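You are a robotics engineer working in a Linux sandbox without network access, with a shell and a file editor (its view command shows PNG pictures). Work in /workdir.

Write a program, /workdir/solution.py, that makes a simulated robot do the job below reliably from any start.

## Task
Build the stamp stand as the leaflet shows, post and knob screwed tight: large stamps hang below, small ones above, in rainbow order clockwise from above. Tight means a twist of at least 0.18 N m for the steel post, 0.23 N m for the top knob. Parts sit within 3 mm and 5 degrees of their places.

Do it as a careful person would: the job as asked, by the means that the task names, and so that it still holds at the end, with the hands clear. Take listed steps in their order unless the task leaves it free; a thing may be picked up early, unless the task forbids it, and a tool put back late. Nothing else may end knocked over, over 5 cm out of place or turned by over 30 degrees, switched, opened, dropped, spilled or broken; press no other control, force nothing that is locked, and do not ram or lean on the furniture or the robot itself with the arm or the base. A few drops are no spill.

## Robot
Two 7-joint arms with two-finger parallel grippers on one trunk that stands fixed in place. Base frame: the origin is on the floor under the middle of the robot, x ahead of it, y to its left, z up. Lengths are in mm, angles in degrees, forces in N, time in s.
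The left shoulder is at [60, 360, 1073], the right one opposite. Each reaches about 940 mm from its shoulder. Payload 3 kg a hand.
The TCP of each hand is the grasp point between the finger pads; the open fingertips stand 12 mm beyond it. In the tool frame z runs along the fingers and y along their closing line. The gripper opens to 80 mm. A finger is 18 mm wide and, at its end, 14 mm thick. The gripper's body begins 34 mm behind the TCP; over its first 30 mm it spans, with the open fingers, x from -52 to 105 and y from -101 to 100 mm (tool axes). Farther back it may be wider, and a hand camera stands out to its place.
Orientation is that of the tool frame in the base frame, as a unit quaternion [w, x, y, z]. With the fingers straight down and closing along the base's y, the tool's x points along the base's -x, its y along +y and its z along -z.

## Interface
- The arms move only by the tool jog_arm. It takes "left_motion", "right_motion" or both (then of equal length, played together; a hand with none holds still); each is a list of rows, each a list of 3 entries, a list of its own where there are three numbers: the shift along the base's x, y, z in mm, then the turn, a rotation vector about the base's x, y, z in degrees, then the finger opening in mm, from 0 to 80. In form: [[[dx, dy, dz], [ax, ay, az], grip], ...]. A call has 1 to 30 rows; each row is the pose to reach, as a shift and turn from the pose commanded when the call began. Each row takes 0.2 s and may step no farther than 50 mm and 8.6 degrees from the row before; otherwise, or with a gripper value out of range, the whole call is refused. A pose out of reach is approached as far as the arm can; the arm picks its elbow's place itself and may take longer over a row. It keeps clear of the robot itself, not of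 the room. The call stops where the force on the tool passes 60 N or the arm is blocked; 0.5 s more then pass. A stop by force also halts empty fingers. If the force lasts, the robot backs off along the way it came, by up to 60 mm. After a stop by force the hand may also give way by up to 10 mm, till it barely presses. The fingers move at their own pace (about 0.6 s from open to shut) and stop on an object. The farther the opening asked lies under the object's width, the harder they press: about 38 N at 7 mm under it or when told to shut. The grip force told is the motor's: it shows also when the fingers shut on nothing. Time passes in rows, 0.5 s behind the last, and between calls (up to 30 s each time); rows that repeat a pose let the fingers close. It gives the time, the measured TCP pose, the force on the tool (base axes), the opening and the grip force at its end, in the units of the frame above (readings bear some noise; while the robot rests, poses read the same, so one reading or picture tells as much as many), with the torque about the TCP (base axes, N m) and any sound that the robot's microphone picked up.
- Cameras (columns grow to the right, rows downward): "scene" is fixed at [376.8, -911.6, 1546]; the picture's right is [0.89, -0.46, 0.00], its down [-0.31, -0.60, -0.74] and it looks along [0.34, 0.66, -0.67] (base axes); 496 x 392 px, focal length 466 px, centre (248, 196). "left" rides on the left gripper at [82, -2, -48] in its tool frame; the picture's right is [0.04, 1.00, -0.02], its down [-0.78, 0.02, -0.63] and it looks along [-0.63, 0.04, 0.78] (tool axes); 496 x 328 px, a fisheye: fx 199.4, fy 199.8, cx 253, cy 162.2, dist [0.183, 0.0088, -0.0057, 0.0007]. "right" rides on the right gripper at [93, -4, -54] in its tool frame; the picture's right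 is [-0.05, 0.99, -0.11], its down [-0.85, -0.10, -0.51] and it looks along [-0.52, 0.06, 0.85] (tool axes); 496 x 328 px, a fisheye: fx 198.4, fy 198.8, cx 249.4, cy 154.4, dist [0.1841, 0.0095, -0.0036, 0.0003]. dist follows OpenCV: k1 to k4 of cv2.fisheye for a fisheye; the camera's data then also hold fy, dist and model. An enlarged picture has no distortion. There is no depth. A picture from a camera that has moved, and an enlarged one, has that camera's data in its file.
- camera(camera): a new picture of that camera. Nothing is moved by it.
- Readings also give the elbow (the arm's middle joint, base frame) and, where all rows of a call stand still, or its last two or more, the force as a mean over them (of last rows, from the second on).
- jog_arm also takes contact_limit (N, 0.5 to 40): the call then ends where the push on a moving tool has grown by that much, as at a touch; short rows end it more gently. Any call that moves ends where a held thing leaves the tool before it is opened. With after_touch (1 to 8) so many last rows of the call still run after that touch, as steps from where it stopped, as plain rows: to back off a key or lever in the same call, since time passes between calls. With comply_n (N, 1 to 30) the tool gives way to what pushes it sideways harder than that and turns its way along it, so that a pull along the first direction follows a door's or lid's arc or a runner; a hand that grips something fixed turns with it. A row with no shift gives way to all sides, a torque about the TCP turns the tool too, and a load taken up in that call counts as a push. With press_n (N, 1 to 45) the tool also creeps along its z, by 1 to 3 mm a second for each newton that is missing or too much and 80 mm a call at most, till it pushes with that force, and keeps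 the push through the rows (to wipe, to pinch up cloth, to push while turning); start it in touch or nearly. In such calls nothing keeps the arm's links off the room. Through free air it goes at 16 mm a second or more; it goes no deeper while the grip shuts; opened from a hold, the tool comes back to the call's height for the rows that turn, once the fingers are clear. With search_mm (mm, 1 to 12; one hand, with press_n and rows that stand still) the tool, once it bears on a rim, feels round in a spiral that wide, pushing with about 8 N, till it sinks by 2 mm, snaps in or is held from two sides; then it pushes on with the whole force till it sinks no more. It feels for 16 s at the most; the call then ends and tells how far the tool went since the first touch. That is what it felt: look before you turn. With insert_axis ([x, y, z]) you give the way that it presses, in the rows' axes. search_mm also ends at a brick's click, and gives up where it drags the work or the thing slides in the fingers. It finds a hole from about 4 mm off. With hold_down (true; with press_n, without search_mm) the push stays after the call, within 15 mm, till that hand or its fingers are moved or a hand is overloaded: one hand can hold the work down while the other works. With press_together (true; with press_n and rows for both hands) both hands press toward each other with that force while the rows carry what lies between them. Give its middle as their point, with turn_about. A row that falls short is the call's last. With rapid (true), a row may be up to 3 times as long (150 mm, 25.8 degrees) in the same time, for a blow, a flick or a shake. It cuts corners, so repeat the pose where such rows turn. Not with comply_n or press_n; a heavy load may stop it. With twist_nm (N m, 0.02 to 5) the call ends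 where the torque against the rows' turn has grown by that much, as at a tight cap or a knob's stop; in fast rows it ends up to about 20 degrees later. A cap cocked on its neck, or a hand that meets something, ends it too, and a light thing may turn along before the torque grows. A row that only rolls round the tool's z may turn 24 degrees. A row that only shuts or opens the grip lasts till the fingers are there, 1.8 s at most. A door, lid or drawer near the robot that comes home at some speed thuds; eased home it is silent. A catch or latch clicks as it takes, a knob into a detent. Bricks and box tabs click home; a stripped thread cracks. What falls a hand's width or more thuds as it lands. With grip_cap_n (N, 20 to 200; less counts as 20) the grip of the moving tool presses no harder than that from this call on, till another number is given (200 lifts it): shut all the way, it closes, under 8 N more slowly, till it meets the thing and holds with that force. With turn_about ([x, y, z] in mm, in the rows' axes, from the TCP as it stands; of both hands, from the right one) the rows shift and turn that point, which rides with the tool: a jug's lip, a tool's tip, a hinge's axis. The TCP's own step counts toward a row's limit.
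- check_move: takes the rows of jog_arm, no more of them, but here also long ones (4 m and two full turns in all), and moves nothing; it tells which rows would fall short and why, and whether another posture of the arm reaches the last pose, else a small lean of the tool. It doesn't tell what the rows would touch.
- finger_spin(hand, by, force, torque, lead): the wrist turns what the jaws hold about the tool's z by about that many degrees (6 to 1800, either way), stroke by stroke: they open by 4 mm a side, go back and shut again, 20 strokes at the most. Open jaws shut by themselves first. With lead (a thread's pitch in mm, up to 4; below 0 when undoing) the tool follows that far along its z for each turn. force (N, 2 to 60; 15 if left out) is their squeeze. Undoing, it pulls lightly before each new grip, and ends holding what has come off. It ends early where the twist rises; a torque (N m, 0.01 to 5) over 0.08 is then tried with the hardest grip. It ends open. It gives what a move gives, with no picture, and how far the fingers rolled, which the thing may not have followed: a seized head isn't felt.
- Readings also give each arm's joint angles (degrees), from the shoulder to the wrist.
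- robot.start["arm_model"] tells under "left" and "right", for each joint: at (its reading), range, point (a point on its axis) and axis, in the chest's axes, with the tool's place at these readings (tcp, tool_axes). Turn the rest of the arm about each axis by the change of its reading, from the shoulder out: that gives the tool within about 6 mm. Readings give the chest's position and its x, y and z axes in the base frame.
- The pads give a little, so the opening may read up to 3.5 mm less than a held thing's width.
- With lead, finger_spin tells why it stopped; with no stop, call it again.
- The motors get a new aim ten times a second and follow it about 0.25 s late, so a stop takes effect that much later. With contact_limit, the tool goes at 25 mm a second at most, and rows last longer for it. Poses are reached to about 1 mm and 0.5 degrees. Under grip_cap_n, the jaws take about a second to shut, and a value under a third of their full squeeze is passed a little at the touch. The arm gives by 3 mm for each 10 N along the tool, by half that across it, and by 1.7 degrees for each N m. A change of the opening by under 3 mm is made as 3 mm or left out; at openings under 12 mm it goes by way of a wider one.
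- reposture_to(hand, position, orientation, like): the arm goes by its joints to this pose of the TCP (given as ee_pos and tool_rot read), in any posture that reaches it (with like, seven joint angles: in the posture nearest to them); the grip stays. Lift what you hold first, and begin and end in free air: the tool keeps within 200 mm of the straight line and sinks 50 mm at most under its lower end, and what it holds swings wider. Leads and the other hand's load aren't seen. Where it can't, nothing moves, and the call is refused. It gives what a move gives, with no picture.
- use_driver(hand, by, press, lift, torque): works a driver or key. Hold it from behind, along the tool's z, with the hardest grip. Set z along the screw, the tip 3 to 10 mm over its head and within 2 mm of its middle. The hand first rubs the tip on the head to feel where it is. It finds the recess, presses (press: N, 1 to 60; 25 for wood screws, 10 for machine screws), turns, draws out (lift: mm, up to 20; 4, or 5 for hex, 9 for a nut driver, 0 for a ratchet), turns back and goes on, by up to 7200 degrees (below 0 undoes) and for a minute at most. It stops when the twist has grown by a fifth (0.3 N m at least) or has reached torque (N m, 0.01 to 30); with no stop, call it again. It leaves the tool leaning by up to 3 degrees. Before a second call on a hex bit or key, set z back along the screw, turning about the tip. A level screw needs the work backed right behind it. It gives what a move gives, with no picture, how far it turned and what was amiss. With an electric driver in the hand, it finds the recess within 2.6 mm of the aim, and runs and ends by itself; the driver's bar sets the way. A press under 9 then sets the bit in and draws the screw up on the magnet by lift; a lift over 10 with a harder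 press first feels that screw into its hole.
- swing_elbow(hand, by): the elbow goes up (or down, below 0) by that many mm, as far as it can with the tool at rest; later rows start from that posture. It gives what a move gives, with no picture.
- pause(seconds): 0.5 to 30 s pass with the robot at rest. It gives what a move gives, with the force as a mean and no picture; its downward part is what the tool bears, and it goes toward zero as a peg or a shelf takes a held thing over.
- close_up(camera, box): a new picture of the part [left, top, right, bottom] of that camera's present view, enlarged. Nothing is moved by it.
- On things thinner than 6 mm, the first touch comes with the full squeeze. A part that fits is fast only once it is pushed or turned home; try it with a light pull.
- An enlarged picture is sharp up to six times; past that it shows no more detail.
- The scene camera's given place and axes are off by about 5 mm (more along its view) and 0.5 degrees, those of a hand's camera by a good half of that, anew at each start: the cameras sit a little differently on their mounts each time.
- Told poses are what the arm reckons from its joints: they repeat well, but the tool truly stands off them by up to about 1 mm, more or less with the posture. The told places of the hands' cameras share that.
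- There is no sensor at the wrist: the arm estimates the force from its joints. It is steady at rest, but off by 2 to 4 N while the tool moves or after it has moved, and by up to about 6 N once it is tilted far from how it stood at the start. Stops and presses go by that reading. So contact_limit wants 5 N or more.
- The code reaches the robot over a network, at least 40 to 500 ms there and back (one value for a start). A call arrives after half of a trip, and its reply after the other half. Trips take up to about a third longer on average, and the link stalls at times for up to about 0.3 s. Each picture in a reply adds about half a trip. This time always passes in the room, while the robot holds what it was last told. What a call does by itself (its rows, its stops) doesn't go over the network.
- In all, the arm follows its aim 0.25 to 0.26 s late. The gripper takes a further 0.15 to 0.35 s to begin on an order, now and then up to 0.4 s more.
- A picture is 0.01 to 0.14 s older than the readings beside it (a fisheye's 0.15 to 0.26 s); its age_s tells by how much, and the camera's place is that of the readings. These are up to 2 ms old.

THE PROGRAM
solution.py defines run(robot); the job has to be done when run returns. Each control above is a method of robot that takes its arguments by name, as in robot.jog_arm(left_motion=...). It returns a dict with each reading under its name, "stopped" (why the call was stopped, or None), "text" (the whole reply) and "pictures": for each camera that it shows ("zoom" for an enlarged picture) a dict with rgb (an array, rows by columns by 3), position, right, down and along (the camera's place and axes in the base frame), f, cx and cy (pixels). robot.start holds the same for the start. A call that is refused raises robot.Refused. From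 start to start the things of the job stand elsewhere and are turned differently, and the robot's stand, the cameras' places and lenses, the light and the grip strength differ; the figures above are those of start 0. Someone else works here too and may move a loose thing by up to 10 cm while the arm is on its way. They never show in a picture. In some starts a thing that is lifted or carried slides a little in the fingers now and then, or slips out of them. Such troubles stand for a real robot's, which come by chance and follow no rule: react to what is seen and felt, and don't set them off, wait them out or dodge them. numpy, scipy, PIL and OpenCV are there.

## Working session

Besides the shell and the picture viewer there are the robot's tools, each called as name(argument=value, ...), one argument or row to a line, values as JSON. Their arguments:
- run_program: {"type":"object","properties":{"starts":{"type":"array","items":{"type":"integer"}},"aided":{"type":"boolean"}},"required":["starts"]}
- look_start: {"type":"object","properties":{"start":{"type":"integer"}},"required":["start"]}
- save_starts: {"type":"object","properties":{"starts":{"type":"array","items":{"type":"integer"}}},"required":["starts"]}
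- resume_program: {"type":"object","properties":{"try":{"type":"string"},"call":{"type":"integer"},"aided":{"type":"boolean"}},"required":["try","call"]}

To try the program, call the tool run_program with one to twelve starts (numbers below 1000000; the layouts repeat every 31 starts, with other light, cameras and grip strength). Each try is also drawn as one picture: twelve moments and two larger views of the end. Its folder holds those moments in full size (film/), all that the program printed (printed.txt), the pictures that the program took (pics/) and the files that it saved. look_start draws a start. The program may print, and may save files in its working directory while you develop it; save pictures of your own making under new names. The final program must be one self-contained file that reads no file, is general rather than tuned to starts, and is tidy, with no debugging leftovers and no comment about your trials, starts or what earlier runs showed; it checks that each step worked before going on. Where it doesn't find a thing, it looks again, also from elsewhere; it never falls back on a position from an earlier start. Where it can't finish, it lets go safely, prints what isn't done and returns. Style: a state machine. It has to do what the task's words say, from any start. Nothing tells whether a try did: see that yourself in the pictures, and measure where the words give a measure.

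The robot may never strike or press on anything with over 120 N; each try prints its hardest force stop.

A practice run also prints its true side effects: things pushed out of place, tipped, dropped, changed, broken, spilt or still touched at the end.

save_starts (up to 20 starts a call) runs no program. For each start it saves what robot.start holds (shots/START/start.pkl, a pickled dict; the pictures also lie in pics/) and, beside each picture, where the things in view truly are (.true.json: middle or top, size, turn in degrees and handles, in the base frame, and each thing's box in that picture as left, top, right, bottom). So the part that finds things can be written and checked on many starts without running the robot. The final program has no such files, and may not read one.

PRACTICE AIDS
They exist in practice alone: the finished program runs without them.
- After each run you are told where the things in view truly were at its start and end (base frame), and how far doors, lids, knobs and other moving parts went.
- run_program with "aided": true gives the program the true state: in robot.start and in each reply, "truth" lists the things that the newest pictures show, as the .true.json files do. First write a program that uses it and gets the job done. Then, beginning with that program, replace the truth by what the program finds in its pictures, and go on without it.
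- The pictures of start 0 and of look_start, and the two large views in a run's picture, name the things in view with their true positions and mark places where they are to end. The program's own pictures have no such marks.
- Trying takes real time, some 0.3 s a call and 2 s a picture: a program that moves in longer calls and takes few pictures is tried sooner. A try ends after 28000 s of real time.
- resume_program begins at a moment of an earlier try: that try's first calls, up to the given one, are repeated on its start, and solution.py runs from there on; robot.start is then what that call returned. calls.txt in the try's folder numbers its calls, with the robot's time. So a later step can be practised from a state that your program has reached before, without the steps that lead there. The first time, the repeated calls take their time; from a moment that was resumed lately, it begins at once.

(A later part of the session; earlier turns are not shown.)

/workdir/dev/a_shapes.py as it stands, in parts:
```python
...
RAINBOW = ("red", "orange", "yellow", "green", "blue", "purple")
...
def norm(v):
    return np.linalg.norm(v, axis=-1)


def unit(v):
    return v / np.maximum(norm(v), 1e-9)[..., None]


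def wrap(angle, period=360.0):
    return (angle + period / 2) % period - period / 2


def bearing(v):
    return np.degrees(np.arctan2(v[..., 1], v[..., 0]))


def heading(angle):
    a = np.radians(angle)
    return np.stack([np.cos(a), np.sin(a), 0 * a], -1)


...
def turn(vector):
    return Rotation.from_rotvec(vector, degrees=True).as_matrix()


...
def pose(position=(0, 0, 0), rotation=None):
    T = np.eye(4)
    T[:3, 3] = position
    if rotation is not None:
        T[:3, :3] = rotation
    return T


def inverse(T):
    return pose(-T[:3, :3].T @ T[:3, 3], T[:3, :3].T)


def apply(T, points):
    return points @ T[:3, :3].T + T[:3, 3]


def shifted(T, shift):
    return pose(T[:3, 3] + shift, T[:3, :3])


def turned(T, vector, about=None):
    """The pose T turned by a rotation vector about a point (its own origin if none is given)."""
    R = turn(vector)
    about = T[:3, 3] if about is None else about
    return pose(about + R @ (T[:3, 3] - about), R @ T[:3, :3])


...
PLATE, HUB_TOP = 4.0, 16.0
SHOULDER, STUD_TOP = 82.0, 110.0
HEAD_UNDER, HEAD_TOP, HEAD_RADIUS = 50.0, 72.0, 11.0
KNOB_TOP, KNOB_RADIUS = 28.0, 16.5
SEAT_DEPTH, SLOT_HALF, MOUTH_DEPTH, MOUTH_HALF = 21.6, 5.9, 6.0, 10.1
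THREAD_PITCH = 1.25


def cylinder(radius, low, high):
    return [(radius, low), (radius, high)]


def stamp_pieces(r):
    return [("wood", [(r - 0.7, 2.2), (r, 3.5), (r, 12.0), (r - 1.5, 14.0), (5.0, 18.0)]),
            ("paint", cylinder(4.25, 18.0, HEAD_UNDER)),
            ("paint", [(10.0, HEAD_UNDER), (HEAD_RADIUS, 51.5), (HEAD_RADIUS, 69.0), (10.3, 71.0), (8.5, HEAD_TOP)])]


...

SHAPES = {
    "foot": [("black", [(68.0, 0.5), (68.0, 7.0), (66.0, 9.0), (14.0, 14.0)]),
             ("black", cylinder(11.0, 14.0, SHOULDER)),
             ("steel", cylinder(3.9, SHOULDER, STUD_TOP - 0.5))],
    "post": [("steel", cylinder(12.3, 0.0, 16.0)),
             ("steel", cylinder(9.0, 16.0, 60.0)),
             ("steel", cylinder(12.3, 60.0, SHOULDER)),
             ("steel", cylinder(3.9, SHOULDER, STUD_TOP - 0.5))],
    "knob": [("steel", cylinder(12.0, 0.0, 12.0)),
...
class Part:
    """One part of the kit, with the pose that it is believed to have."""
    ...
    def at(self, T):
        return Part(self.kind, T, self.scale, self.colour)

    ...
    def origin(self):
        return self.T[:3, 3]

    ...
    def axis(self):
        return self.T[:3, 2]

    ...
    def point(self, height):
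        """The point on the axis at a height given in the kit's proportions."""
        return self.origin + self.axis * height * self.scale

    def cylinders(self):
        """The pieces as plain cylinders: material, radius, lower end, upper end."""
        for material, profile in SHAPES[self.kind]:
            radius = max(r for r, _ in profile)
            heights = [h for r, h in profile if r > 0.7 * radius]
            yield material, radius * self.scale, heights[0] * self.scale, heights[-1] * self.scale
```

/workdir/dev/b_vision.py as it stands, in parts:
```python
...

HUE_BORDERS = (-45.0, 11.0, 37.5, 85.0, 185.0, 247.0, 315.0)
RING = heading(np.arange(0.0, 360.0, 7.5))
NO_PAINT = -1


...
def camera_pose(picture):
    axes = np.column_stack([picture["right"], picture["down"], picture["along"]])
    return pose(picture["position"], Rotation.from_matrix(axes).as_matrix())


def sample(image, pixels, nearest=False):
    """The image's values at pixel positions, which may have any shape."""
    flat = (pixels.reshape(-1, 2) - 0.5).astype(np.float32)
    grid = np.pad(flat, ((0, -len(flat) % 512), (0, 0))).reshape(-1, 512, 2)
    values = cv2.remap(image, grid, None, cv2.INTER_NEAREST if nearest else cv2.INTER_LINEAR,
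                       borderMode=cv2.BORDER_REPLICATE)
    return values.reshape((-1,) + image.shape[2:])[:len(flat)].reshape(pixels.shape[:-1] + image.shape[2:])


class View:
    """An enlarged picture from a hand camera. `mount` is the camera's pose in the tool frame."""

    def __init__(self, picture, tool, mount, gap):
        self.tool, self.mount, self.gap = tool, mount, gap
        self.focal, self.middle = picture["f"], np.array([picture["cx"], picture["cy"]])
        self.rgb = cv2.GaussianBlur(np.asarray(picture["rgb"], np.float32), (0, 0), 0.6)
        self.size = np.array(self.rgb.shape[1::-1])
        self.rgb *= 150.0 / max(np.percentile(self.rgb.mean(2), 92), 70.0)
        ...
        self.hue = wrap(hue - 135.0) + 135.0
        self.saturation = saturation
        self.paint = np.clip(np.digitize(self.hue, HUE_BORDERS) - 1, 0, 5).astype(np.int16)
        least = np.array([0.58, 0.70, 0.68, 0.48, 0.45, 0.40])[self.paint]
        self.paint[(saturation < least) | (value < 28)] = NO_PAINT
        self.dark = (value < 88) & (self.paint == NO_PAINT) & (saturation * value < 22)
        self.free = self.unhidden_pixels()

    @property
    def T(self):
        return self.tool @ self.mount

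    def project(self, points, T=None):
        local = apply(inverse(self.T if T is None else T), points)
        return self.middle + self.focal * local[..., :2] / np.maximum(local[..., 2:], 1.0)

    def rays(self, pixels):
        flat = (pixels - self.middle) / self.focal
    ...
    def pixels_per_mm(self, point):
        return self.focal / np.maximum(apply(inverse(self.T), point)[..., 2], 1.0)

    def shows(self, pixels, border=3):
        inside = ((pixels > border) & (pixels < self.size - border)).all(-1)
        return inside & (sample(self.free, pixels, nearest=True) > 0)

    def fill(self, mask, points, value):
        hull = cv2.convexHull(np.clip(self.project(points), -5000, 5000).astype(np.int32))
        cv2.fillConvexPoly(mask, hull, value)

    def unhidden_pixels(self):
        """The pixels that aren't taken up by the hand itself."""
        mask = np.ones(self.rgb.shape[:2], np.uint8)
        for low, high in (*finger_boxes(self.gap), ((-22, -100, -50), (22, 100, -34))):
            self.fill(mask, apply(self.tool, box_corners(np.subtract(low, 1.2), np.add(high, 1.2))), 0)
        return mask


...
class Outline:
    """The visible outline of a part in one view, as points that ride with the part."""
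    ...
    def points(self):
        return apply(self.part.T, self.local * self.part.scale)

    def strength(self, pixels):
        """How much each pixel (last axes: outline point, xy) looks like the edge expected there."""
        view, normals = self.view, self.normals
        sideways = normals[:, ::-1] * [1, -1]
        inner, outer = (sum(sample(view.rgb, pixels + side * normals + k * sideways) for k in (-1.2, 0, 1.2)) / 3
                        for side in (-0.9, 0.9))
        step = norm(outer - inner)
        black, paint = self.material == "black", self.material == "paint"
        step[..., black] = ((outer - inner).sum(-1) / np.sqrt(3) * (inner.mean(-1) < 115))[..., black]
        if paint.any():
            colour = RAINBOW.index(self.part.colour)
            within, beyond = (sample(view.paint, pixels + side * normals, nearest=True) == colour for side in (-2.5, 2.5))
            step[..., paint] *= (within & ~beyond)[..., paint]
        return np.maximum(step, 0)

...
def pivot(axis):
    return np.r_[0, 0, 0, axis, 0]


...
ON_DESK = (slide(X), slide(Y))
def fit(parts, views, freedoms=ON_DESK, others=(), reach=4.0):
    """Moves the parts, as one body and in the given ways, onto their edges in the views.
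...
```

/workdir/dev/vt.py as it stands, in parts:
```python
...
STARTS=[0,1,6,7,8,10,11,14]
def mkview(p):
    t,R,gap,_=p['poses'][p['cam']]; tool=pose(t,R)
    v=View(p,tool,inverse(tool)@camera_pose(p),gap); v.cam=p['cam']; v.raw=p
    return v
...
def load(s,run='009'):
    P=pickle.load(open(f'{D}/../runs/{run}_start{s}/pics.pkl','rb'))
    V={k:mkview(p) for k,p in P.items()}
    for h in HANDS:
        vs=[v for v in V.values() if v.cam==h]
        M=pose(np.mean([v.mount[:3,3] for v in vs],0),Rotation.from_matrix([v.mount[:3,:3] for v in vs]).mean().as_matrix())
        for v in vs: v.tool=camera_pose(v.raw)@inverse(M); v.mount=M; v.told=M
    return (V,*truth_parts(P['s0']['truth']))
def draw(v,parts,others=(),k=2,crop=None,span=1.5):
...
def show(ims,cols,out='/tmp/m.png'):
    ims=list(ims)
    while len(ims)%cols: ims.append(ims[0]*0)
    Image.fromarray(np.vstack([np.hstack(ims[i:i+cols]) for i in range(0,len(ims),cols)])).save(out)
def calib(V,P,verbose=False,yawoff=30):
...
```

View /tmp/m.png

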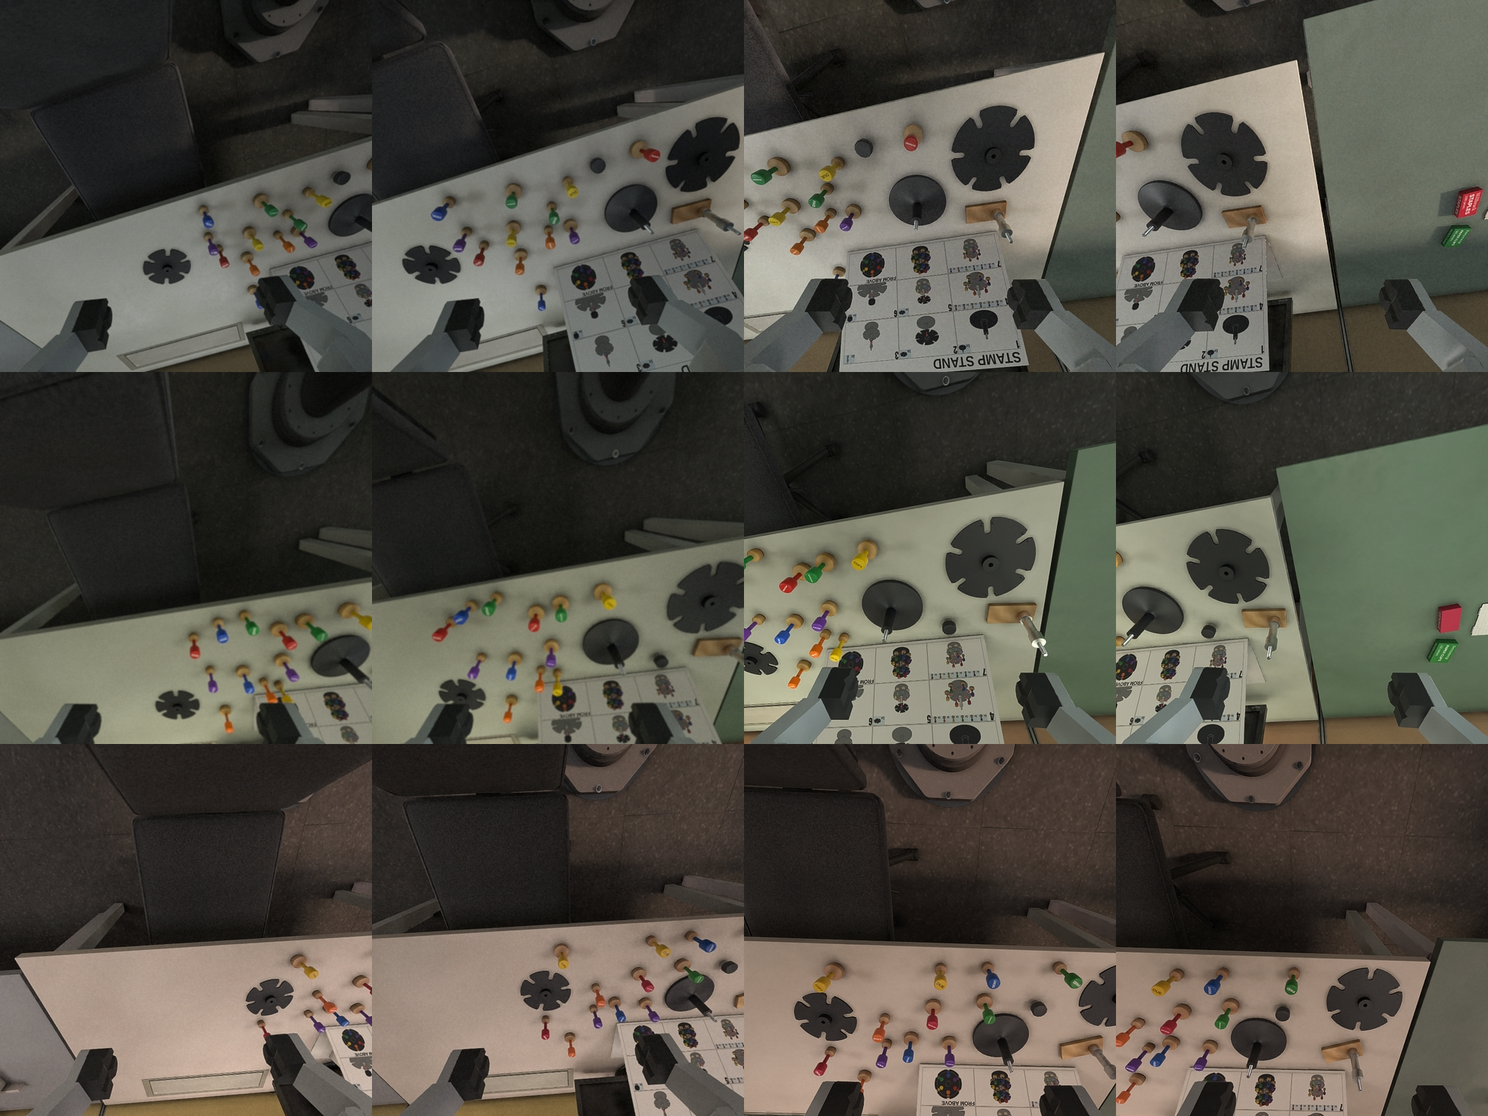

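```bash
cd /workdir/dev && python3 - <<'E'
import re
s=open('a_shapes.py').read()
s=s.replace('''SHOULDER, STUD_TOP = 82.0, 110.0
HEAD_UNDER, HEAD_TOP, HEAD_RADIUS = 50.0, 72.0, 11.0''','''SHOULDER, STUD_TOP = 81.7, 110.0
HEAD_UNDER, HEAD_TOP, HEAD_RADIUS = 49.8, 72.0, 11.15''')
s=s.replace('''    return [("wood", [(r - 0.7, 2.2), (r, 3.5), (r, 12.0), (r - 1.5, 14.0), (5.0, 18.0)]),
            ("paint", cylinder(4.25, 18.0, HEAD_UNDER)),
            ("paint", [(10.0, HEAD_UNDER), (HEAD_RADIUS, 51.5), (HEAD_RADIUS, 69.0), (10.3, 71.0), (8.5, HEAD_TOP)])]''','''    return [("wood", [(r - 0.8, 0.0), (r, 3.4), (r, 14.3), (r - 1.5, 15.4), (5.0, 20.0)]),
            ("paint", cylinder(4.28, 20.0, HEAD_UNDER)),
            ("paint", [(9.7, HEAD_UNDER), (HEAD_RADIUS, 50.9), (HEAD_RADIUS, 70.3), (9.8, HEAD_TOP)])]''')
s=s.replace('''SHAPES = {
    "foot": [("black", [(68.0, 0.5), (68.0, 7.0), (66.0, 9.0), (14.0, 14.0)]),
             ("black", cylinder(11.0, 14.0, SHOULDER)),
             ("steel", cylinder(3.9, SHOULDER, STUD_TOP - 0.5))],
    "post": [("steel", cylinder(12.3, 0.0, 16.0)),
             ("steel", cylinder(9.0, 16.0, 60.0)),
             ("steel", cylinder(12.3, 60.0, SHOULDER)),
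             ("steel", cylinder(3.9, SHOULDER, STUD_TOP - 0.5))],''','''STUD = ("steel", [(3.95, SHOULDER), (3.95, 107.0), (2.3, STUD_TOP)])
SHAPES = {
    "foot": [("black", [(67.8, 0.0), (68.0, 7.9), (66.0, 10.3), (14.0, 16.0)]),
             ("black", cylinder(10.9, 16.0, SHOULDER)),
             STUD],
    "post": [("steel", cylinder(12.3, 0.0, 17.9)),
             ("steel", cylinder(8.9, 17.9, 61.9)),
             ("steel", cylinder(12.3, 61.9, SHOULDER)),
             STUD],''')
open('a_shapes.py','w').write(s)
E
cat > t5.py <<'E'
from vt import *
col={}
def white(rgbs):
    px=np.concatenate([cv2.blur(np.float32(r),(5,5))[::4,::4].reshape(-1,3) for r in rgbs]); m=px.min(1)
    lo,hi=np.percentile(m,[85,97]); return np.median(px[(m>=lo)&(m<=hi)],0)
for s in STARTS:
    V,P,sc,z0=load(s); o=calib(V,P)
    W={'right':white([V[k].raw['rgb'] for k in('s0','s1')]),'left':white([V[k].raw['rgb'] for k in('s2','s3')])}
    print(s,W,[ (k,white([V[k].raw['rgb']]).round()) for k in('st0','st1','po')])
    for k in ('s0','s1','s2','st0','st1','cal_left0','cal_right2'):
        v=V[k]; rgb=cv2.GaussianBlur(np.float32(v.raw['rgb']),(0,0),.9)*np.float32(160/W[v.cam]); H,S,Vv=cv2.split(cv2.cvtColor(rgb,cv2.COLOR_RGB2HSV)); H=wrap(H-135)+135
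        def add(nm,u):
            u=u[v.shows(u)]
            if len(u)>8: col.setdefault(nm,[]).append([np.median(sample(a,u,True)) for a in (H,S,Vv)]+[np.percentile(sample(S,u,True),15 if nm in RAINBOW else 85)])
        for p in P.values():
            if not p.colour:
                if 'disc' in p.kind or p.kind=='foot': add(p.kind[-4:],v.project(p.point(5)+RING*33))
                continue
            q=p.at(p.T); oth=[x for x in P.values() if x is not p]
            if fit([q],[v],others=oth,reach=8)<.6: continue
            ol=Outline(q,v,oth)
            if ol.share<.45: continue
            add(p.colour,v.project(q.point(61)+RING*5.5))
            u=v.project(ol.points())-ol.normals*4*v.pixels_per_mm(p.centre)
            add('wood',u[ol.owner==0])
        add('table',v.project(P['foot'].origin+heading(np.arange(120,300,10.))*90))
for k,a in col.items():
    a=np.array(a); print(k,len(a),*[np.percentile(a[:,i],[0,5,50,95,100]).round(2 if i%2 else 0) for i in range(4)])
E
python3 t5.py
```

```text
0 {'right': array([133.6 , 136.36, 128.76], dtype=float32), 'left': array([168.48, 161.28, 148.36], dtype=float32)} [('st0', array([131., 133., 126.], dtype=float32)), ('st1', array([136., 137., 131.], dtype=float32)), ('po', array([168., 158., 142.], dtype=float32))]
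1 {'right': array([168.36, 148.76, 113.72], dtype=float32), 'left': array([154.48, 141.76, 116.64], dtype=float32)} [('st0', array([170., 150., 112.], dtype=float32)), ('st1', array([164., 146., 110.], dtype=float32)), ('po', array([151., 139., 112.], dtype=float32))]
6 {'right': array([158.28, 159.66, 127.48], dtype=float32), 'left': array([134.84, 137.76, 111.76], dtype=float32)} [('st0', array([172., 173., 138.], dtype=float32)), ('st1', array([154., 154., 121.], dtype=float32)), ('po', array([117., 120.,  95.], dtype=float32))]
7 {'right': array([131.  , 139.  , 114.72], dtype=float32), 'left': array([123.04, 126.56, 105.24], dtype=float32)} [('st0', array([128., 135., 110.], dtype=float32)), ('st1', array([128., 136., 112.], dtype=float32)), ('po', array([107., 110.,  91.], dtype=float32))]
8 {'right': array([137.12, 137.8 , 116.76], dtype=float32), 'left': array([156.88, 156.6 , 136.12], dtype=float32)} [('st0', array([136., 136., 114.], dtype=float32)), ('st1', array([144., 144., 122.], dtype=float32)), ('po', array([143., 144., 120.], dtype=float32))]
10 {'right': array([177.24, 156.68, 142.16], dtype=float32), 'left': array([167.8 , 145.04, 128.96], dtype=float32)} [('st0', array([179., 156., 142.], dtype=float32)), ('st1', array([175., 153., 139.], dtype=float32)), ('po', array([175., 152., 135.], dtype=float32))]
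11 {'right': array([165.72, 160.96, 131.08], dtype=float32), 'left': array([135.4 , 133.88, 110.68], dtype=float32)} [('st0', array([155., 150., 122.], dtype=float32)), ('st1', array([190., 184., 151.], dtype=float32)), ('po', array([142., 140., 116.], dtype=float32))]
14 {'right': array([142.6 , 143.84, 122.  ], dtype=float32), 'left': array([120.98, 126.72, 115.64], dtype=float32)} [('st0', array([133., 134., 114.], dtype=float32)), ('st1', array([130., 131., 111.], dtype=float32)), ('po', array([120., 126., 115.], dtype=float32))]
foot 27 [215. 216. 226. 242. 242.] [0.05 0.06 0.09 0.16 0.16] [34. 37. 50. 68. 79.] [0.07 0.09 0.12 0.19 0.2 ]
orange 43 [12. 16. 25. 31. 32.] [0.58 0.62 0.78 0.91 0.95] [105. 111. 134. 187. 191.] [0.25 0.38 0.67 0.86 0.93]
wood 259 [ 6. 26. 34. 42. 47.] [0.04 0.33 0.41 0.51 0.61] [ 58.  74. 102. 137. 160.] [0.34 0.37 0.46 0.56 0.76]
yellow 57 [44. 45. 50. 56. 57.] [0.61 0.65 0.81 0.96 0.99] [ 98. 105. 137. 185. 192.] [0.51 0.59 0.73 0.91 0.95]
green 43 [125. 127. 135. 148. 150.] [0.44 0.46 0.56 0.66 0.71] [ 63.  69.  89. 122. 133.] [0.16 0.25 0.44 0.58 0.62]
purple 35 [256. 260. 265. 270. 272.] [0.42 0.5  0.58 0.66 0.67] [ 67.  75. 105. 146. 148.] [0.24 0.31 0.54 0.62 0.63]
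disc 49 [212. 215. 228. 242. 247.] [0.05 0.06 0.11 0.16 0.19] [25. 30. 54. 73. 77.] [0.06 0.07 0.12 0.18 0.21]
red 29 [-15. -12.   1.   4.   5.] [0.57 0.61 0.71 0.78 0.82] [ 89.  96. 113. 166. 175.] [0.36 0.46 0.63 0.71 0.72]
blue 37 [221. 221. 226. 231. 232.] [0.58 0.6  0.68 0.77 0.81] [ 79.  82. 124. 166. 190.] [0.3  0.38 0.59 0.72 0.73]
table 25 [-14. -12.  63. 224. 236.] [0.01 0.01 0.02 0.04 0.04] [122. 127. 147. 160. 164.] [0.02 0.02 0.04 0.23 0.36]
```

```bash
cd /workdir/dev && python3 - <<'E'
s=open('b_vision.py').read()
s=s.replace('''HUE_BORDERS = (-45.0, 11.0, 37.5, 85.0, 185.0, 247.0, 315.0)
RING = heading(np.arange(0.0, 360.0, 7.5))
NO_PAINT = -1
''','''HUE_BORDERS = (10.0, 39.0, 90.0, 185.0, 245.0)
RING = heading(np.arange(0.0, 360.0, 7.5))
WHITE = 160.0
''')
a=s.index('class View:'); b=s.index('    @property\n    def T(self):')
s=s[:a]+'''def white_of(pictures):
    """The colour that a camera gives to the light surfaces in its pictures."""
    pixels = np.concatenate([cv2.blur(np.float32(p["rgb"]), (5, 5))[::4, ::4].reshape(-1, 3) for p in pictures])
    low, high = np.percentile(pixels.min(1), [85, 97])
    return np.median(pixels[(pixels.min(1) >= low) & (pixels.min(1) <= high)], 0)


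class View:
    """An enlarged picture from a hand camera. `mount` is the camera's pose in the tool frame."""

    def __init__(self, picture, tool, mount, gap, white):
        self.tool, self.mount, self.gap = tool, mount, gap
        self.focal, self.middle = picture["f"], np.array([picture["cx"], picture["cy"]])
        self.rgb = cv2.GaussianBlur(np.float32(picture["rgb"]), (0, 0), 0.6) * np.float32(WHITE / white)
        self.size = np.array(self.rgb.shape[1::-1])
        hue, saturation, value = cv2.split(cv2.cvtColor(cv2.GaussianBlur(self.rgb, (0, 0), 0.7), cv2.COLOR_RGB2HSV))
        hue = wrap(hue - 130.0) + 130.0
        self.paint = np.digitize(hue, HUE_BORDERS).astype(np.uint8)
        self.saturation = saturation * np.clip(value / 25 - 0.8, 0, 1)
        self.dark = np.uint8((value < 92) & (self.saturation < 0.3))
        self.wood = np.uint8((abs(hue - 33) < 17) & (self.saturation > 0.24) & (self.saturation < 0.66))
        self.free = self.unhidden_pixels()

'''+s[b:]
s=s.replace('''    def fill(self, mask''','''    def tint(self, pixels, colour):
        """How vividly the pixels show the colour."""
        return sample(self.saturation, pixels) * (sample(self.paint, pixels, nearest=True) == RAINBOW.index(colour))

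    def fill(self, mask''')
s=s.replace('''            colour = RAINBOW.index(self.part.colour)
            within, beyond = (sample(view.paint, pixels + side * normals, nearest=True) == colour for side in (-2.5, 2.5))
            step[..., paint] *= (within & ~beyond)[..., paint]''','''            within, beyond = (view.tint(pixels + side * normals, self.part.colour) for side in (-2.5, 2.5))
            step[..., paint] *= ((within > 0.27) & (within > beyond + 0.12))[..., paint]''')
open('b_vision.py','w').write(s)
s=open('vt.py').read()
s=s.replace("def mkview(p):","def mkview(p,W):").replace("camera_pose(p),gap)","camera_pose(p),gap,W[p['cam']])")
s=s.replace("    V={k:mkview(p) for","    W={h:white_of([p for k,p in P.items() if p['cam']==h and len(k)==2 and k[0]=='s']) for h in HANDS}\n    V={k:mkview(p,W) for")
open('vt.py','w').write(s)
E
cat > t6.py <<'E'
from vt import *
from scipy.optimize import minimize
ims=[]
def plane(o,yaw,lean):
    n=heading(yaw); return o, np.cross(Z,n), n*np.sin(np.radians(lean))+Z*np.cos(np.radians(lean))
for s in STARTS:
    V,P,sc,z0=load(s); o=calib(V,P); f=P['foot'].origin
    vs=[V[k] for k in('s1','s2','s3')]
    G=[]
    for v in vs:
        g=v.rgb.mean(2); G.append(cv2.GaussianBlur(g,(0,0),1.5)-cv2.GaussianBlur(g,(0,0),8))
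    U,W=np.meshgrid(np.arange(-150,150,4.),np.arange(10,170,4.))
    def cost(x):
        o,a,b=plane(f+heading(x[1])*x[0],x[1],x[2]); pts=o+U[...,None]*a+W[...,None]*b
        us=[v.project(pts) for v in vs]; ok=[v.shows(u) for v,u in zip(vs,us)]; g=[np.clip(sample(i,u),-15,15) for i,u in zip(G,us)]
        c=0
        for i,j in((0,1),(1,2)):
            m=ok[i]&ok[j]
            if m.sum()>300: c-=np.corrcoef(g[i][m],g[j][m])[0,1]
        return c
    best=min(((cost((d,y,30)),d,y) for d in range(70,240,10) for y in range(-24,25,4)))
    r=minimize(cost,[best[1],best[2],30],method='Nelder-Mead',options=dict(initial_simplex=np.array([best[1],best[2],30])+np.r_[np.zeros((1,3)),np.diag([5,2,3])]))
    print(s,'scale %.3f'%sc,f,r.x,r.fun)
    o,a,b=plane(f+heading(r.x[1])*r.x[0],*r.x[1:])
    U,W=np.meshgrid(np.arange(250,-250,-1.),np.arange(330,-30,-1.))
    im=np.clip(sample(vs[1].rgb,vs[1].project(o+U[...,None]*a+W[...,None]*b))*1.4,0,255).astype('uint8').copy()
    for u in range(0,500,50): im[325:336,u]=(255,0,0)
    for w in range(30,360,50): im[w,245:256]=(255,0,0)
    ims.append(im)
show(ims,3)
E
python3 t6.py
```

```text
0 scale 0.953 [663.   -42.   753.13] [117.59  11.56  30.25] -1.949029231163699
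1 scale 1.043 [ 610.   -168.    740.64] [119.95   1.45  30.43] -1.8872304518588985
6 scale 1.000 [710. -58. 749.] [110.07  10.3   28.98] -1.8769663650702655
7 scale 0.950 [678.   -68.   758.68] [96.46 12.93 28.06] -1.6339449136544464
8 scale 1.022 [ 724.   -109.    748.13] [111.7    9.33  29.87] -1.9137887086430387
10 scale 0.971 [794.  122.  745.7] [101.94   1.25  27.9 ] -1.8481181660819015
11 scale 1.007 [ 722.   -105.    758.84] [156.74  10.24  28.18] -1.776813576053223
14 scale 0.964 [635.   -51.   750.19] [92.08 13.4  29.58] -1.9459658930555614
```

View /tmp/m.png

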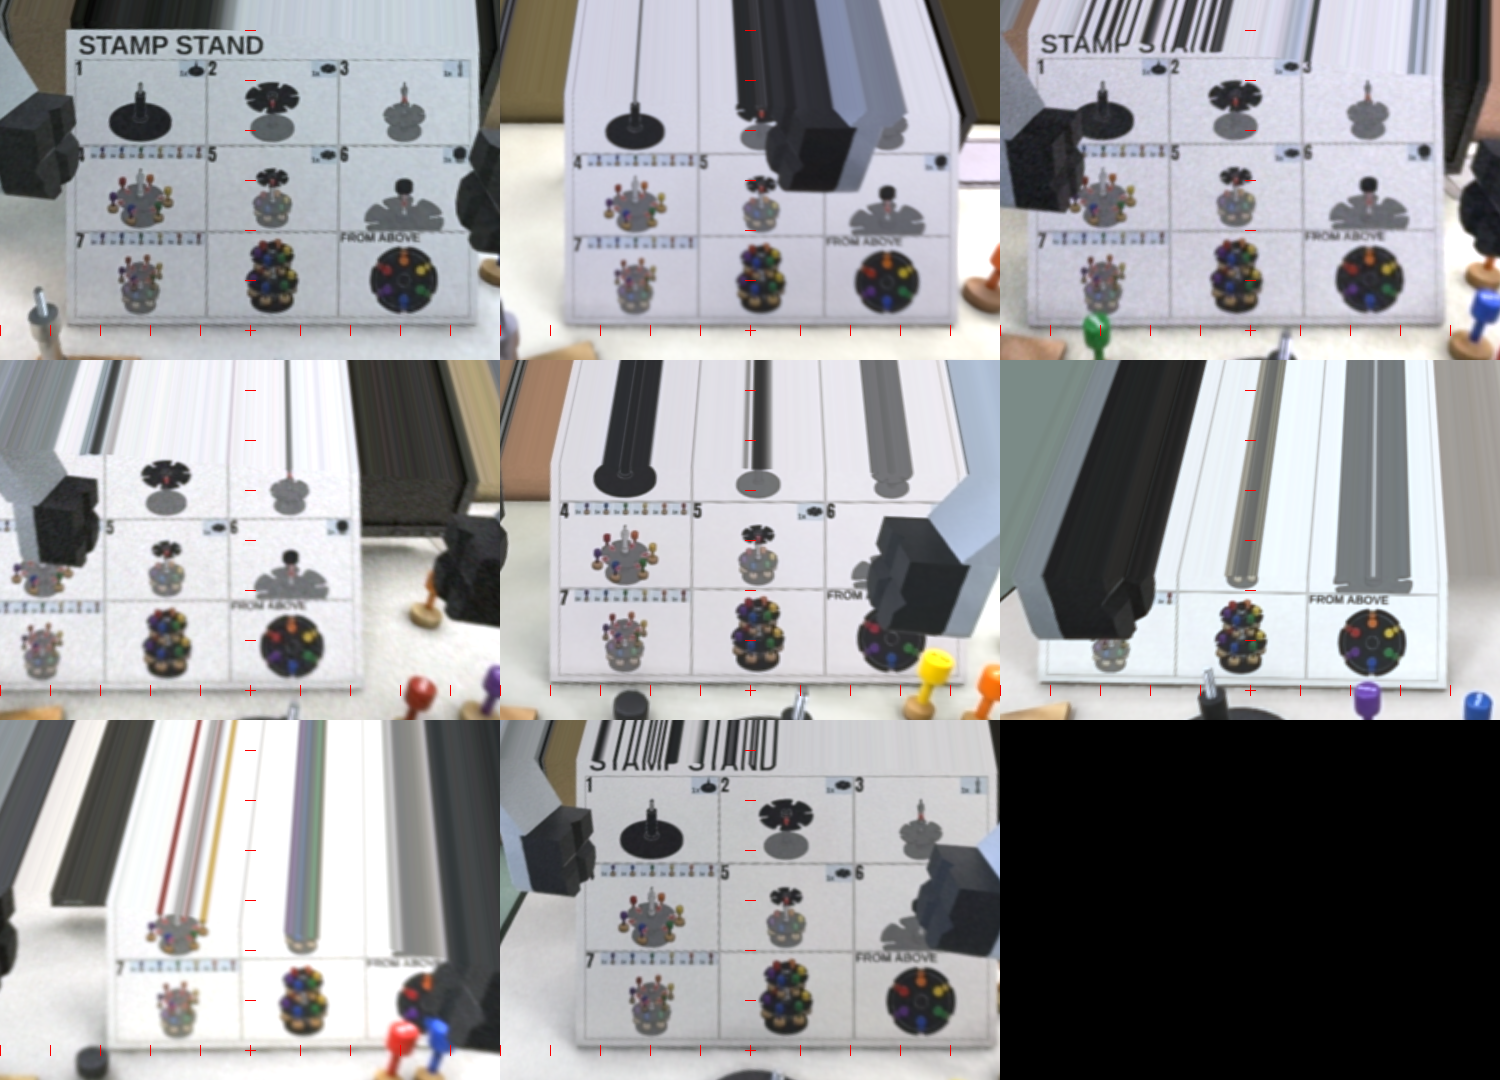

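```bash
cd /workdir/dev
python3 - <<'E'
s=open('b_vision.py').read()
s=s.replace('''        self.dark = np.uint8((value < 92) & (self.saturation < 0.3))
        self.wood = np.uint8((abs(hue - 33) < 17) & (self.saturation > 0.24) & (self.saturation < 0.66))
''','''        width = int(np.clip(self.focal / 9, 15, 90)) | 1
        ground = cv2.morphologyEx(cv2.medianBlur(value, 5), cv2.MORPH_CLOSE, np.ones((width, width)))
        grey = self.saturation < 0.3
        self.stuff = {
            "black": np.float32(grey & (value < 92)),
            "wood": np.float32((abs(hue - 33) < 17) & (self.saturation > 0.24) & (self.saturation < 0.66)),
            "steel": np.float32(grey * np.clip(5 * abs(1 - value / (ground + 1)) - 0.4, 0, 1) * np.clip(value / 40 - 1, 0.2, 1)),
        }
''')
s=s.replace('''    def fill(self, mask''','''    def likeness(self, pixels, material, colour):
        """How much the pixels look like the material, from 0 to about 1."""
        return 1.5 * self.tint(pixels, colour) if material == "paint" else sample(self.stuff[material], pixels)

    def fill(self, mask''')
open('b_vision.py','w').write(s)
E
cat > c_find.py <<'E'


# ---------------------------------------------------------------- finding things

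WORK_AREA = ((240.0, 1060.0), (-900.0, 700.0))
LEAFLET_WIDTH, LEAFLET_LENGTH, LEAFLET_LEAN = 410.0, 302.0, 30.0
LEAFLET_COLUMNS, LEAFLET_ROWS = (-132.0, 0.0, 132.0), (36.0, 64.0, 118.0, 208.0)
KEY_PIECE = {"foot": 0, "post": 2, "knob": 1, "large disc": 0, "small disc": 0, "large stamp": 2, "small stamp": 2}
OTHER_SIZE = {"large stamp": "small stamp", "small stamp": "large stamp"}
GOOD_FIT = 0.5


def work_grid(step, z):
    x, y = np.meshgrid(*(np.arange(low, high, step) for low, high in WORK_AREA), indexing="ij")
    return np.stack([x, y, np.full_like(x, z)], -1)


def find_desk_height(views):
    """The level at which neighbouring views agree best on what is dark."""
    def discord(z):
        grid, differing, shared = work_grid(6.0, z), 0.0, 1.0
        seen = [(view.shows(pixels), sample(view.stuff["black"], pixels)) for view in views for pixels in [view.project(grid)]]
        for (shown_a, a), (shown_b, b) in zip(seen, seen[1:]):
            differing += abs(a - b)[shown_a & shown_b].sum()
            shared += (shown_a & shown_b).sum()
        return differing / shared

    eye = min(view.T[2, 3] for view in views)
    rough = min(np.arange(eye - 560, eye - 240, 10.0), key=discord)
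    return min(rough + np.arange(-8.0, 9.0, 2.0), key=discord)


def find_leaflet(views, foot):
    """The pose of the leaflet's lower edge (x away from the reader), by its grid of pictures."""
    back, side, yaw = (a.ravel() for a in np.meshgrid(np.arange(60.0, 300, 6), np.arange(-240.0, 241, 10), np.arange(-27.0, 28, 3)))
    away, left = heading(yaw), heading(yaw + 90)
    edge = foot.origin + back[:, None] * away + side[:, None] * left
    slope = away * np.sin(np.radians(LEAFLET_LEAN)) + Z * np.cos(np.radians(LEAFLET_LEAN))
    total, count = np.zeros(len(yaw)), np.full(len(yaw), 6.0)
    for view in views:
        light = cv2.GaussianBlur(view.rgb.min(2), (0, 0), 2.5)
        for column, row in itertools.product(LEAFLET_COLUMNS, LEAFLET_ROWS):
            pixels = view.project(edge + slope * row + left * (column + np.array([0, -52, 52]))[:, None, None])
            ink, *paper = sample(light, pixels)
            shown = view.shows(pixels).all(0)
            total += shown * np.clip(np.minimum(*paper) - ink, -20, 70)
            count += shown
    rating = total / count
    if rating.max() < 20:
        return None
    weights = np.maximum(rating - 0.93 * rating.max(), 0)
    return pose(np.average(edge, 0, weights), turn(Z * np.average(yaw, 0, weights)))


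def resting_poses(part, fallen):
    """The ways in which the part can rest on a level z = 0, with its key piece over the origin."""
    if not fallen:
        tilts = [np.eye(3)]
    elif "disc" in part.kind or part.kind == "foot":
        tilts = []
    else:
        (_, foot_radius, _, foot_top), *_ = cylinders = list(part.cylinders())
        _, key_radius, key_low, key_top = cylinders[KEY_PIECE[part.kind]]
        slant = np.degrees(np.arctan2(foot_radius - key_radius, key_top - foot_top)) if part.colour else 0.0
        tilts = [turn(Z * yaw) @ turn(Y * (90 + slant)) for yaw in range(0, 360, 12)]
        tilts += [turn(Y * 180)] * (part.kind == "knob")
    _, _, low, high = list(part.cylinders())[KEY_PIECE[part.kind]]
    poses = []
    for R in tilts:
        key = R[:, 2] * (low + high) / 2
        poses.append(pose([-key[0], -key[1], -part.at(pose(rotation=R)).lowest], R))
    return poses


def likeness_at(part, shifts, views):
    """For each shift of the part, how well the views show its materials there and not around it."""
    total, count = np.zeros(len(shifts)), np.full(len(shifts), 0.3)
    spokes = heading(np.arange(0.0, 360.0, 36.0))[:, None]
    pieces = [piece for piece in part.cylinders() if piece[1] > 0.3 * part.radius]
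    for view in views:
        rating, shown = 0.0, view.shows(view.project(part.centre + shifts), 8)
        for material, radius, low, high in pieces:
            middle = part.origin + part.axis * (low + high) / 2 + shifts[shown]
            ray = unit(middle - view.T[:3, 3])
            side = unit(np.cross(ray, part.axis))
            cosine = abs(ray @ part.axis)[:, None]
            length = (high - low) / 2 * np.sqrt(1 - np.minimum(cosine, 1) ** 2) + radius * cosine
            inside, outside = (
                view.likeness(view.project(middle + spokes[..., :1] * side * (radius * share + more)
                                           + spokes[..., 1:2] * np.cross(ray, side) * (length * share + more)),
                              material, part.colour).mean(0) for share, more in ((0.62, 0), (1.08, 5)))
            rating = rating + (inside - outside) / len(pieces)
        total[shown] += rating
        count += shown
    return total / count


def candidates(part, views, level, fallen=False, others=(), most=3):
    """Likely poses of a part that rests on the given level, the likeliest first."""
    material, radius, low, high = list(part.cylinders())[KEY_PIECE[part.kind]]
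    rated, shifts = [], {}
    for T in resting_poses(part, fallen):
        height = round(T[2, 3] + T[2, 2] * (low + high) / 2)
        if height not in shifts:
            grid = work_grid(3.0 + radius / 20, level).reshape(-1, 3)
            votes = sum(view.shows(pixels) * (view.likeness(pixels, material, part.colour) - 0.25)
                        for view in views for pixels in [view.project(grid + Z * height)])
            grid = grid[votes > 0]
            for other in others:
                grid = grid[other.distance(grid + Z * height) > 0.5 * min(radius, 12.0)]
            shifts[height] = grid
        if len(shifts[height]):
            rating = likeness_at(part.at(T), shifts[height], views)
            rated += [(rating[k], shifts[height][k], T) for k in np.argsort(-rating)[:300] if rating[k] > 0.12]
    best = []
    for rating, shift, T in sorted(rated, key=lambda entry: -entry[0]):
        if len(best) < most and all(norm(shift - other) > 1.2 * radius for other, _ in best):
            best.append((shift, shifted(T, shift)))
    return [part.at(T) for _, T in best]


def turn_to_slots(parts, views, others):
    """Turns the parts about the first, a disc, to where its slots show in the views."""
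    disc = parts[0]
    angles = np.arange(-30.0, 30.0, 1.5)
    spokes = heading(angles[:, None, None] + np.arange(0, 360, 60)[:, None]) * (disc.radius - np.array([[5], [11], [17]]))
    points = apply(disc.T, spokes + Z * PLATE / 2)
    light = sum((view.shows(pixels) * (1 - sample(view.stuff["black"], pixels))).sum((1, 2))
                for view in views for pixels in [view.project(points)])
    change, about = disc.axis * angles[ndimage.gaussian_filter1d(light, 2, mode="wrap").argmax()], disc.origin
    for part in parts:
        part.T = turned(part.T, change, about)


def settle(part, views, others, reach=6.0):
    """Fits a part that rests on the desk to the views and tells whether it is really there."""
    if "disc" in part.kind:
        turn_to_slots([part], views, others)
    turnable = "disc" in part.kind or abs(part.axis[2]) < 0.7
    freedoms = ON_DESK + (pivot(Z),) * turnable
    fit([part], views, freedoms, others, reach)
    if part.kind in OTHER_SIZE and part.score >= GOOD_FIT:
        twin = Part(OTHER_SIZE[part.kind], part.T, part.scale, part.colour)
        if fit([twin], views, freedoms, [other for other in others if other is not part], 2.0) > part.score:
            part.score = 0.0
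    return part.score >= GOOD_FIT


def find(part, views, desk, others, fallen=False):
    """Looks for the part all over the desk and moves it to where it is found."""
    others = [other for other in others if other is not part]
    levels = [desk] + [desk + POST_BLOCK * part.scale] * (part.kind == "post" and not fallen)
    found = [guess for level in levels for guess in candidates(part, views, level, fallen, others)
             if settle(guess, views, others)]
    if found:
        best = max(found, key=lambda guess: guess.score)
        part.T, part.score = best.T, best.score
    return bool(found)
E
python3 - <<'E'
s=open('a_shapes.py').read()
s=s.replace("THREAD_PITCH = 1.25\n","THREAD_PITCH, POST_BLOCK = 1.25, 12.0\n")
s+='''
    @property
    def lowest(self):
        """The height of the part's lowest point."""
        up = self.axis[2]
        return self.origin[2] + min(min(low * up, high * up) - radius * np.sqrt(max(0.0, 1 - up * up))
                                    for _, radius, low, high in self.cylinders())

    def distance(self, points):
        """The distance of each point from the part, below zero inside it."""
        local = apply(inverse(self.T), points)
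        gaps = np.array([(norm(local[..., :2]) - radius, abs(local[..., 2] - (low + high) / 2) - (high - low) / 2)
                         for _, radius, low, high in self.cylinders()])
        return (np.linalg.norm(np.maximum(gaps, 0), axis=1) + np.minimum(gaps.max(1), 0)).min(0)
'''
open('a_shapes.py','w').write(s)
s=open('b_vision.py').read()
s=s.replace('''    grid = np.pad(flat, ((0, -len(flat) % 512), (0, 0))).reshape(-1, 512, 2)''','''    grid = np.pad(flat, ((0, 512 - len(flat) % 512), (0, 0))).reshape(-1, 512, 2)''')
open('b_vision.py','w').write(s)
E
cat > t7.py <<'E'
from vt import *
import time
ims=[]
for s in STARTS:
    V,P,sc,z0=load(s); vs=[V['s%d'%i] for i in range(4)]
    t=time.time(); z=find_desk_height(vs); out=[f'{s}: dz {z-z0:.1f}']
    oth=[]
    for k in('large disc','small disc','foot'):
        c=candidates(Part(k,pose(),1.0),vs,z,others=[],most=4)
        out.append(f"{k[0]}{[int(min(norm((q.origin-P[n].origin)[:2]) for n in('large disc','small disc','foot'))) for q in c]}")
    L=find_leaflet(vs,P['foot']); out.append(f'leaf {apply(inverse(L),P["foot"].origin)[:2].round()} {bearing(L[:3,0]):.1f} t{time.time()-t:.1f}')
    calib(V,P); t=time.time()
    known=[P[n] for n in('large disc','small disc','foot')]
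    for n in [n for n in P if 'stamp' in n]+['post','knob']:
        p=P[n].at(pose()) if n in P else Part(n,pose(),sc)
        ok=find(p,vs,z0,known)
        if ok: known.append(p)
        e=norm(p.origin-P[n].origin) if n in P else 0
        out.append(f'{e:.1f}/{p.score:.2f}' if ok and e<4 else f'[{n} {ok} {e:.0f} {p.score:.2f}]')
    print(*out,f't{time.time()-t:.1f}')
    ims.append(draw(V['s2'],known[3:],known,k=1))
show(ims,3)
E
python3 t7.py
```

```text
Traceback (most recent call last):
  File "/workdir/dev/t7.py", line 16, in <module>
    ok=find(p,vs,z0,known)
  File "c_find", line 154, in find
  File "c_find", line 140, in settle
TypeError: can't multiply sequence by non-int of type 'numpy.bool'
```

```bash
cd /workdir/dev && sed -i 's/freedoms = ON_DESK + (pivot(Z),) \* turnable/freedoms = (*ON_DESK, pivot(Z)) if turnable else ON_DESK/' c_find.py && python3 t7.py
```

```text
0: dz 3.9 l[3, 15, 16, 418] s[18, 13, 9, 397] f[7, 26, 12, 395] leaf [-114.   24.] 11.7 t0.7 0.8/0.90 0.9/1.00 1.3/1.00 1.0/0.99 0.9/0.75 0.3/0.95 0.9/0.91 0.3/1.00 0.3/0.93 0.8/0.94 0.4/1.00 1.1/0.97 0.3/0.89 0.0/0.59 t2.5
1: dz -2.5 l[15, 13, 4, 177] s[6, 2, 19, 640] f[5, 7, 39, 641] leaf [-112.   14.] 3.1 t0.6 1.3/0.66 2.4/0.90 0.4/0.52 1.7/0.69 2.0/0.85 0.8/0.75 2.2/0.74 3.8/0.63 2.2/0.67 2.1/0.63 1.8/0.70 0.3/0.61 0.3/0.66 [knob False 0 0.00] t2.3
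6: dz -0.5 l[2, 16, 4, 379] s[4, 5, 23, 425] f[4, 7, 26, 392] leaf [-111.  -10.] 10.4 t0.6 1.6/0.83 1.1/0.95 2.1/0.91 2.1/0.97 1.0/0.94 1.2/0.99 2.3/0.99 0.6/0.85 2.2/0.96 0.6/0.88 1.6/0.98 0.5/0.98 0.6/0.83 [knob False 0 0.00] t2.6
7: dz -3.9 l[7, 6, 15, 637] s[15, 8, 612, 13] f[9, 8, 606, 17] leaf [-89. -79.] 15.3 t0.6 3.7/0.54 [large orange stamp True 10 0.65] 1.4/0.65 0.3/0.75 1.2/0.68 [large purple stamp True 8 0.70] 1.4/0.52 1.9/0.56 1.6/0.64 1.5/0.66 3.3/0.67 2.4/0.51 2.6/0.69 0.0/0.50 t2.5
8: dz -0.2 l[15, 6, 8, 195] s[3, 4, 38] f[4, 7, 38, 198] leaf [-112.    9.] 10.5 t0.6 0.6/0.78 0.6/0.95 0.5/0.89 0.6/0.86 1.1/0.92 0.7/0.95 0.9/0.90 0.7/0.95 0.7/0.86 1.1/0.90 1.6/0.92 0.9/0.94 [post True 8 0.51] 0.0/0.50 t2.4
10: dz 5.3 l[13, 6, 14, 415] s[6, 7, 24, 191] f[3, 15, 10, 190] leaf [-90. -18.] -1.4 t0.5 0.8/1.00 0.2/1.00 0.7/0.92 0.4/1.00 0.3/0.95 0.9/0.98 0.8/1.00 0.2/0.97 0.4/0.96 0.3/0.96 0.5/1.00 0.4/0.98 0.3/0.95 0.0/0.71 t2.5
11: dz 0.2 l[4, 8, 5, 327] s[7, 6, 27] f[8, 5, 21, 176] leaf [-149.   83.] 17.0 t0.6 0.5/0.83 0.9/0.94 0.9/0.92 0.8/0.90 0.9/0.90 0.5/0.92 1.1/0.86 0.6/0.98 0.1/0.95 0.8/0.87 0.6/0.96 0.3/0.93 0.9/0.86 0.0/0.88 t2.5
14: dz -0.8 l[8, 6, 7, 687] s[9, 4, 33, 687] f[11, 10, 28, 466] leaf [-87.  39.] 15.7 t0.6 [large red stamp False 961 0.00] 1.2/0.92 1.4/0.89 1.1/0.79 1.2/0.63 1.7/0.84 [small red stamp False 1090 0.00] [small orange stamp True 264 1.00] 0.7/0.85 1.2/0.72 0.5/0.89 1.6/0.75 0.9/0.86 [knob False 0 0.00] t2.1
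```

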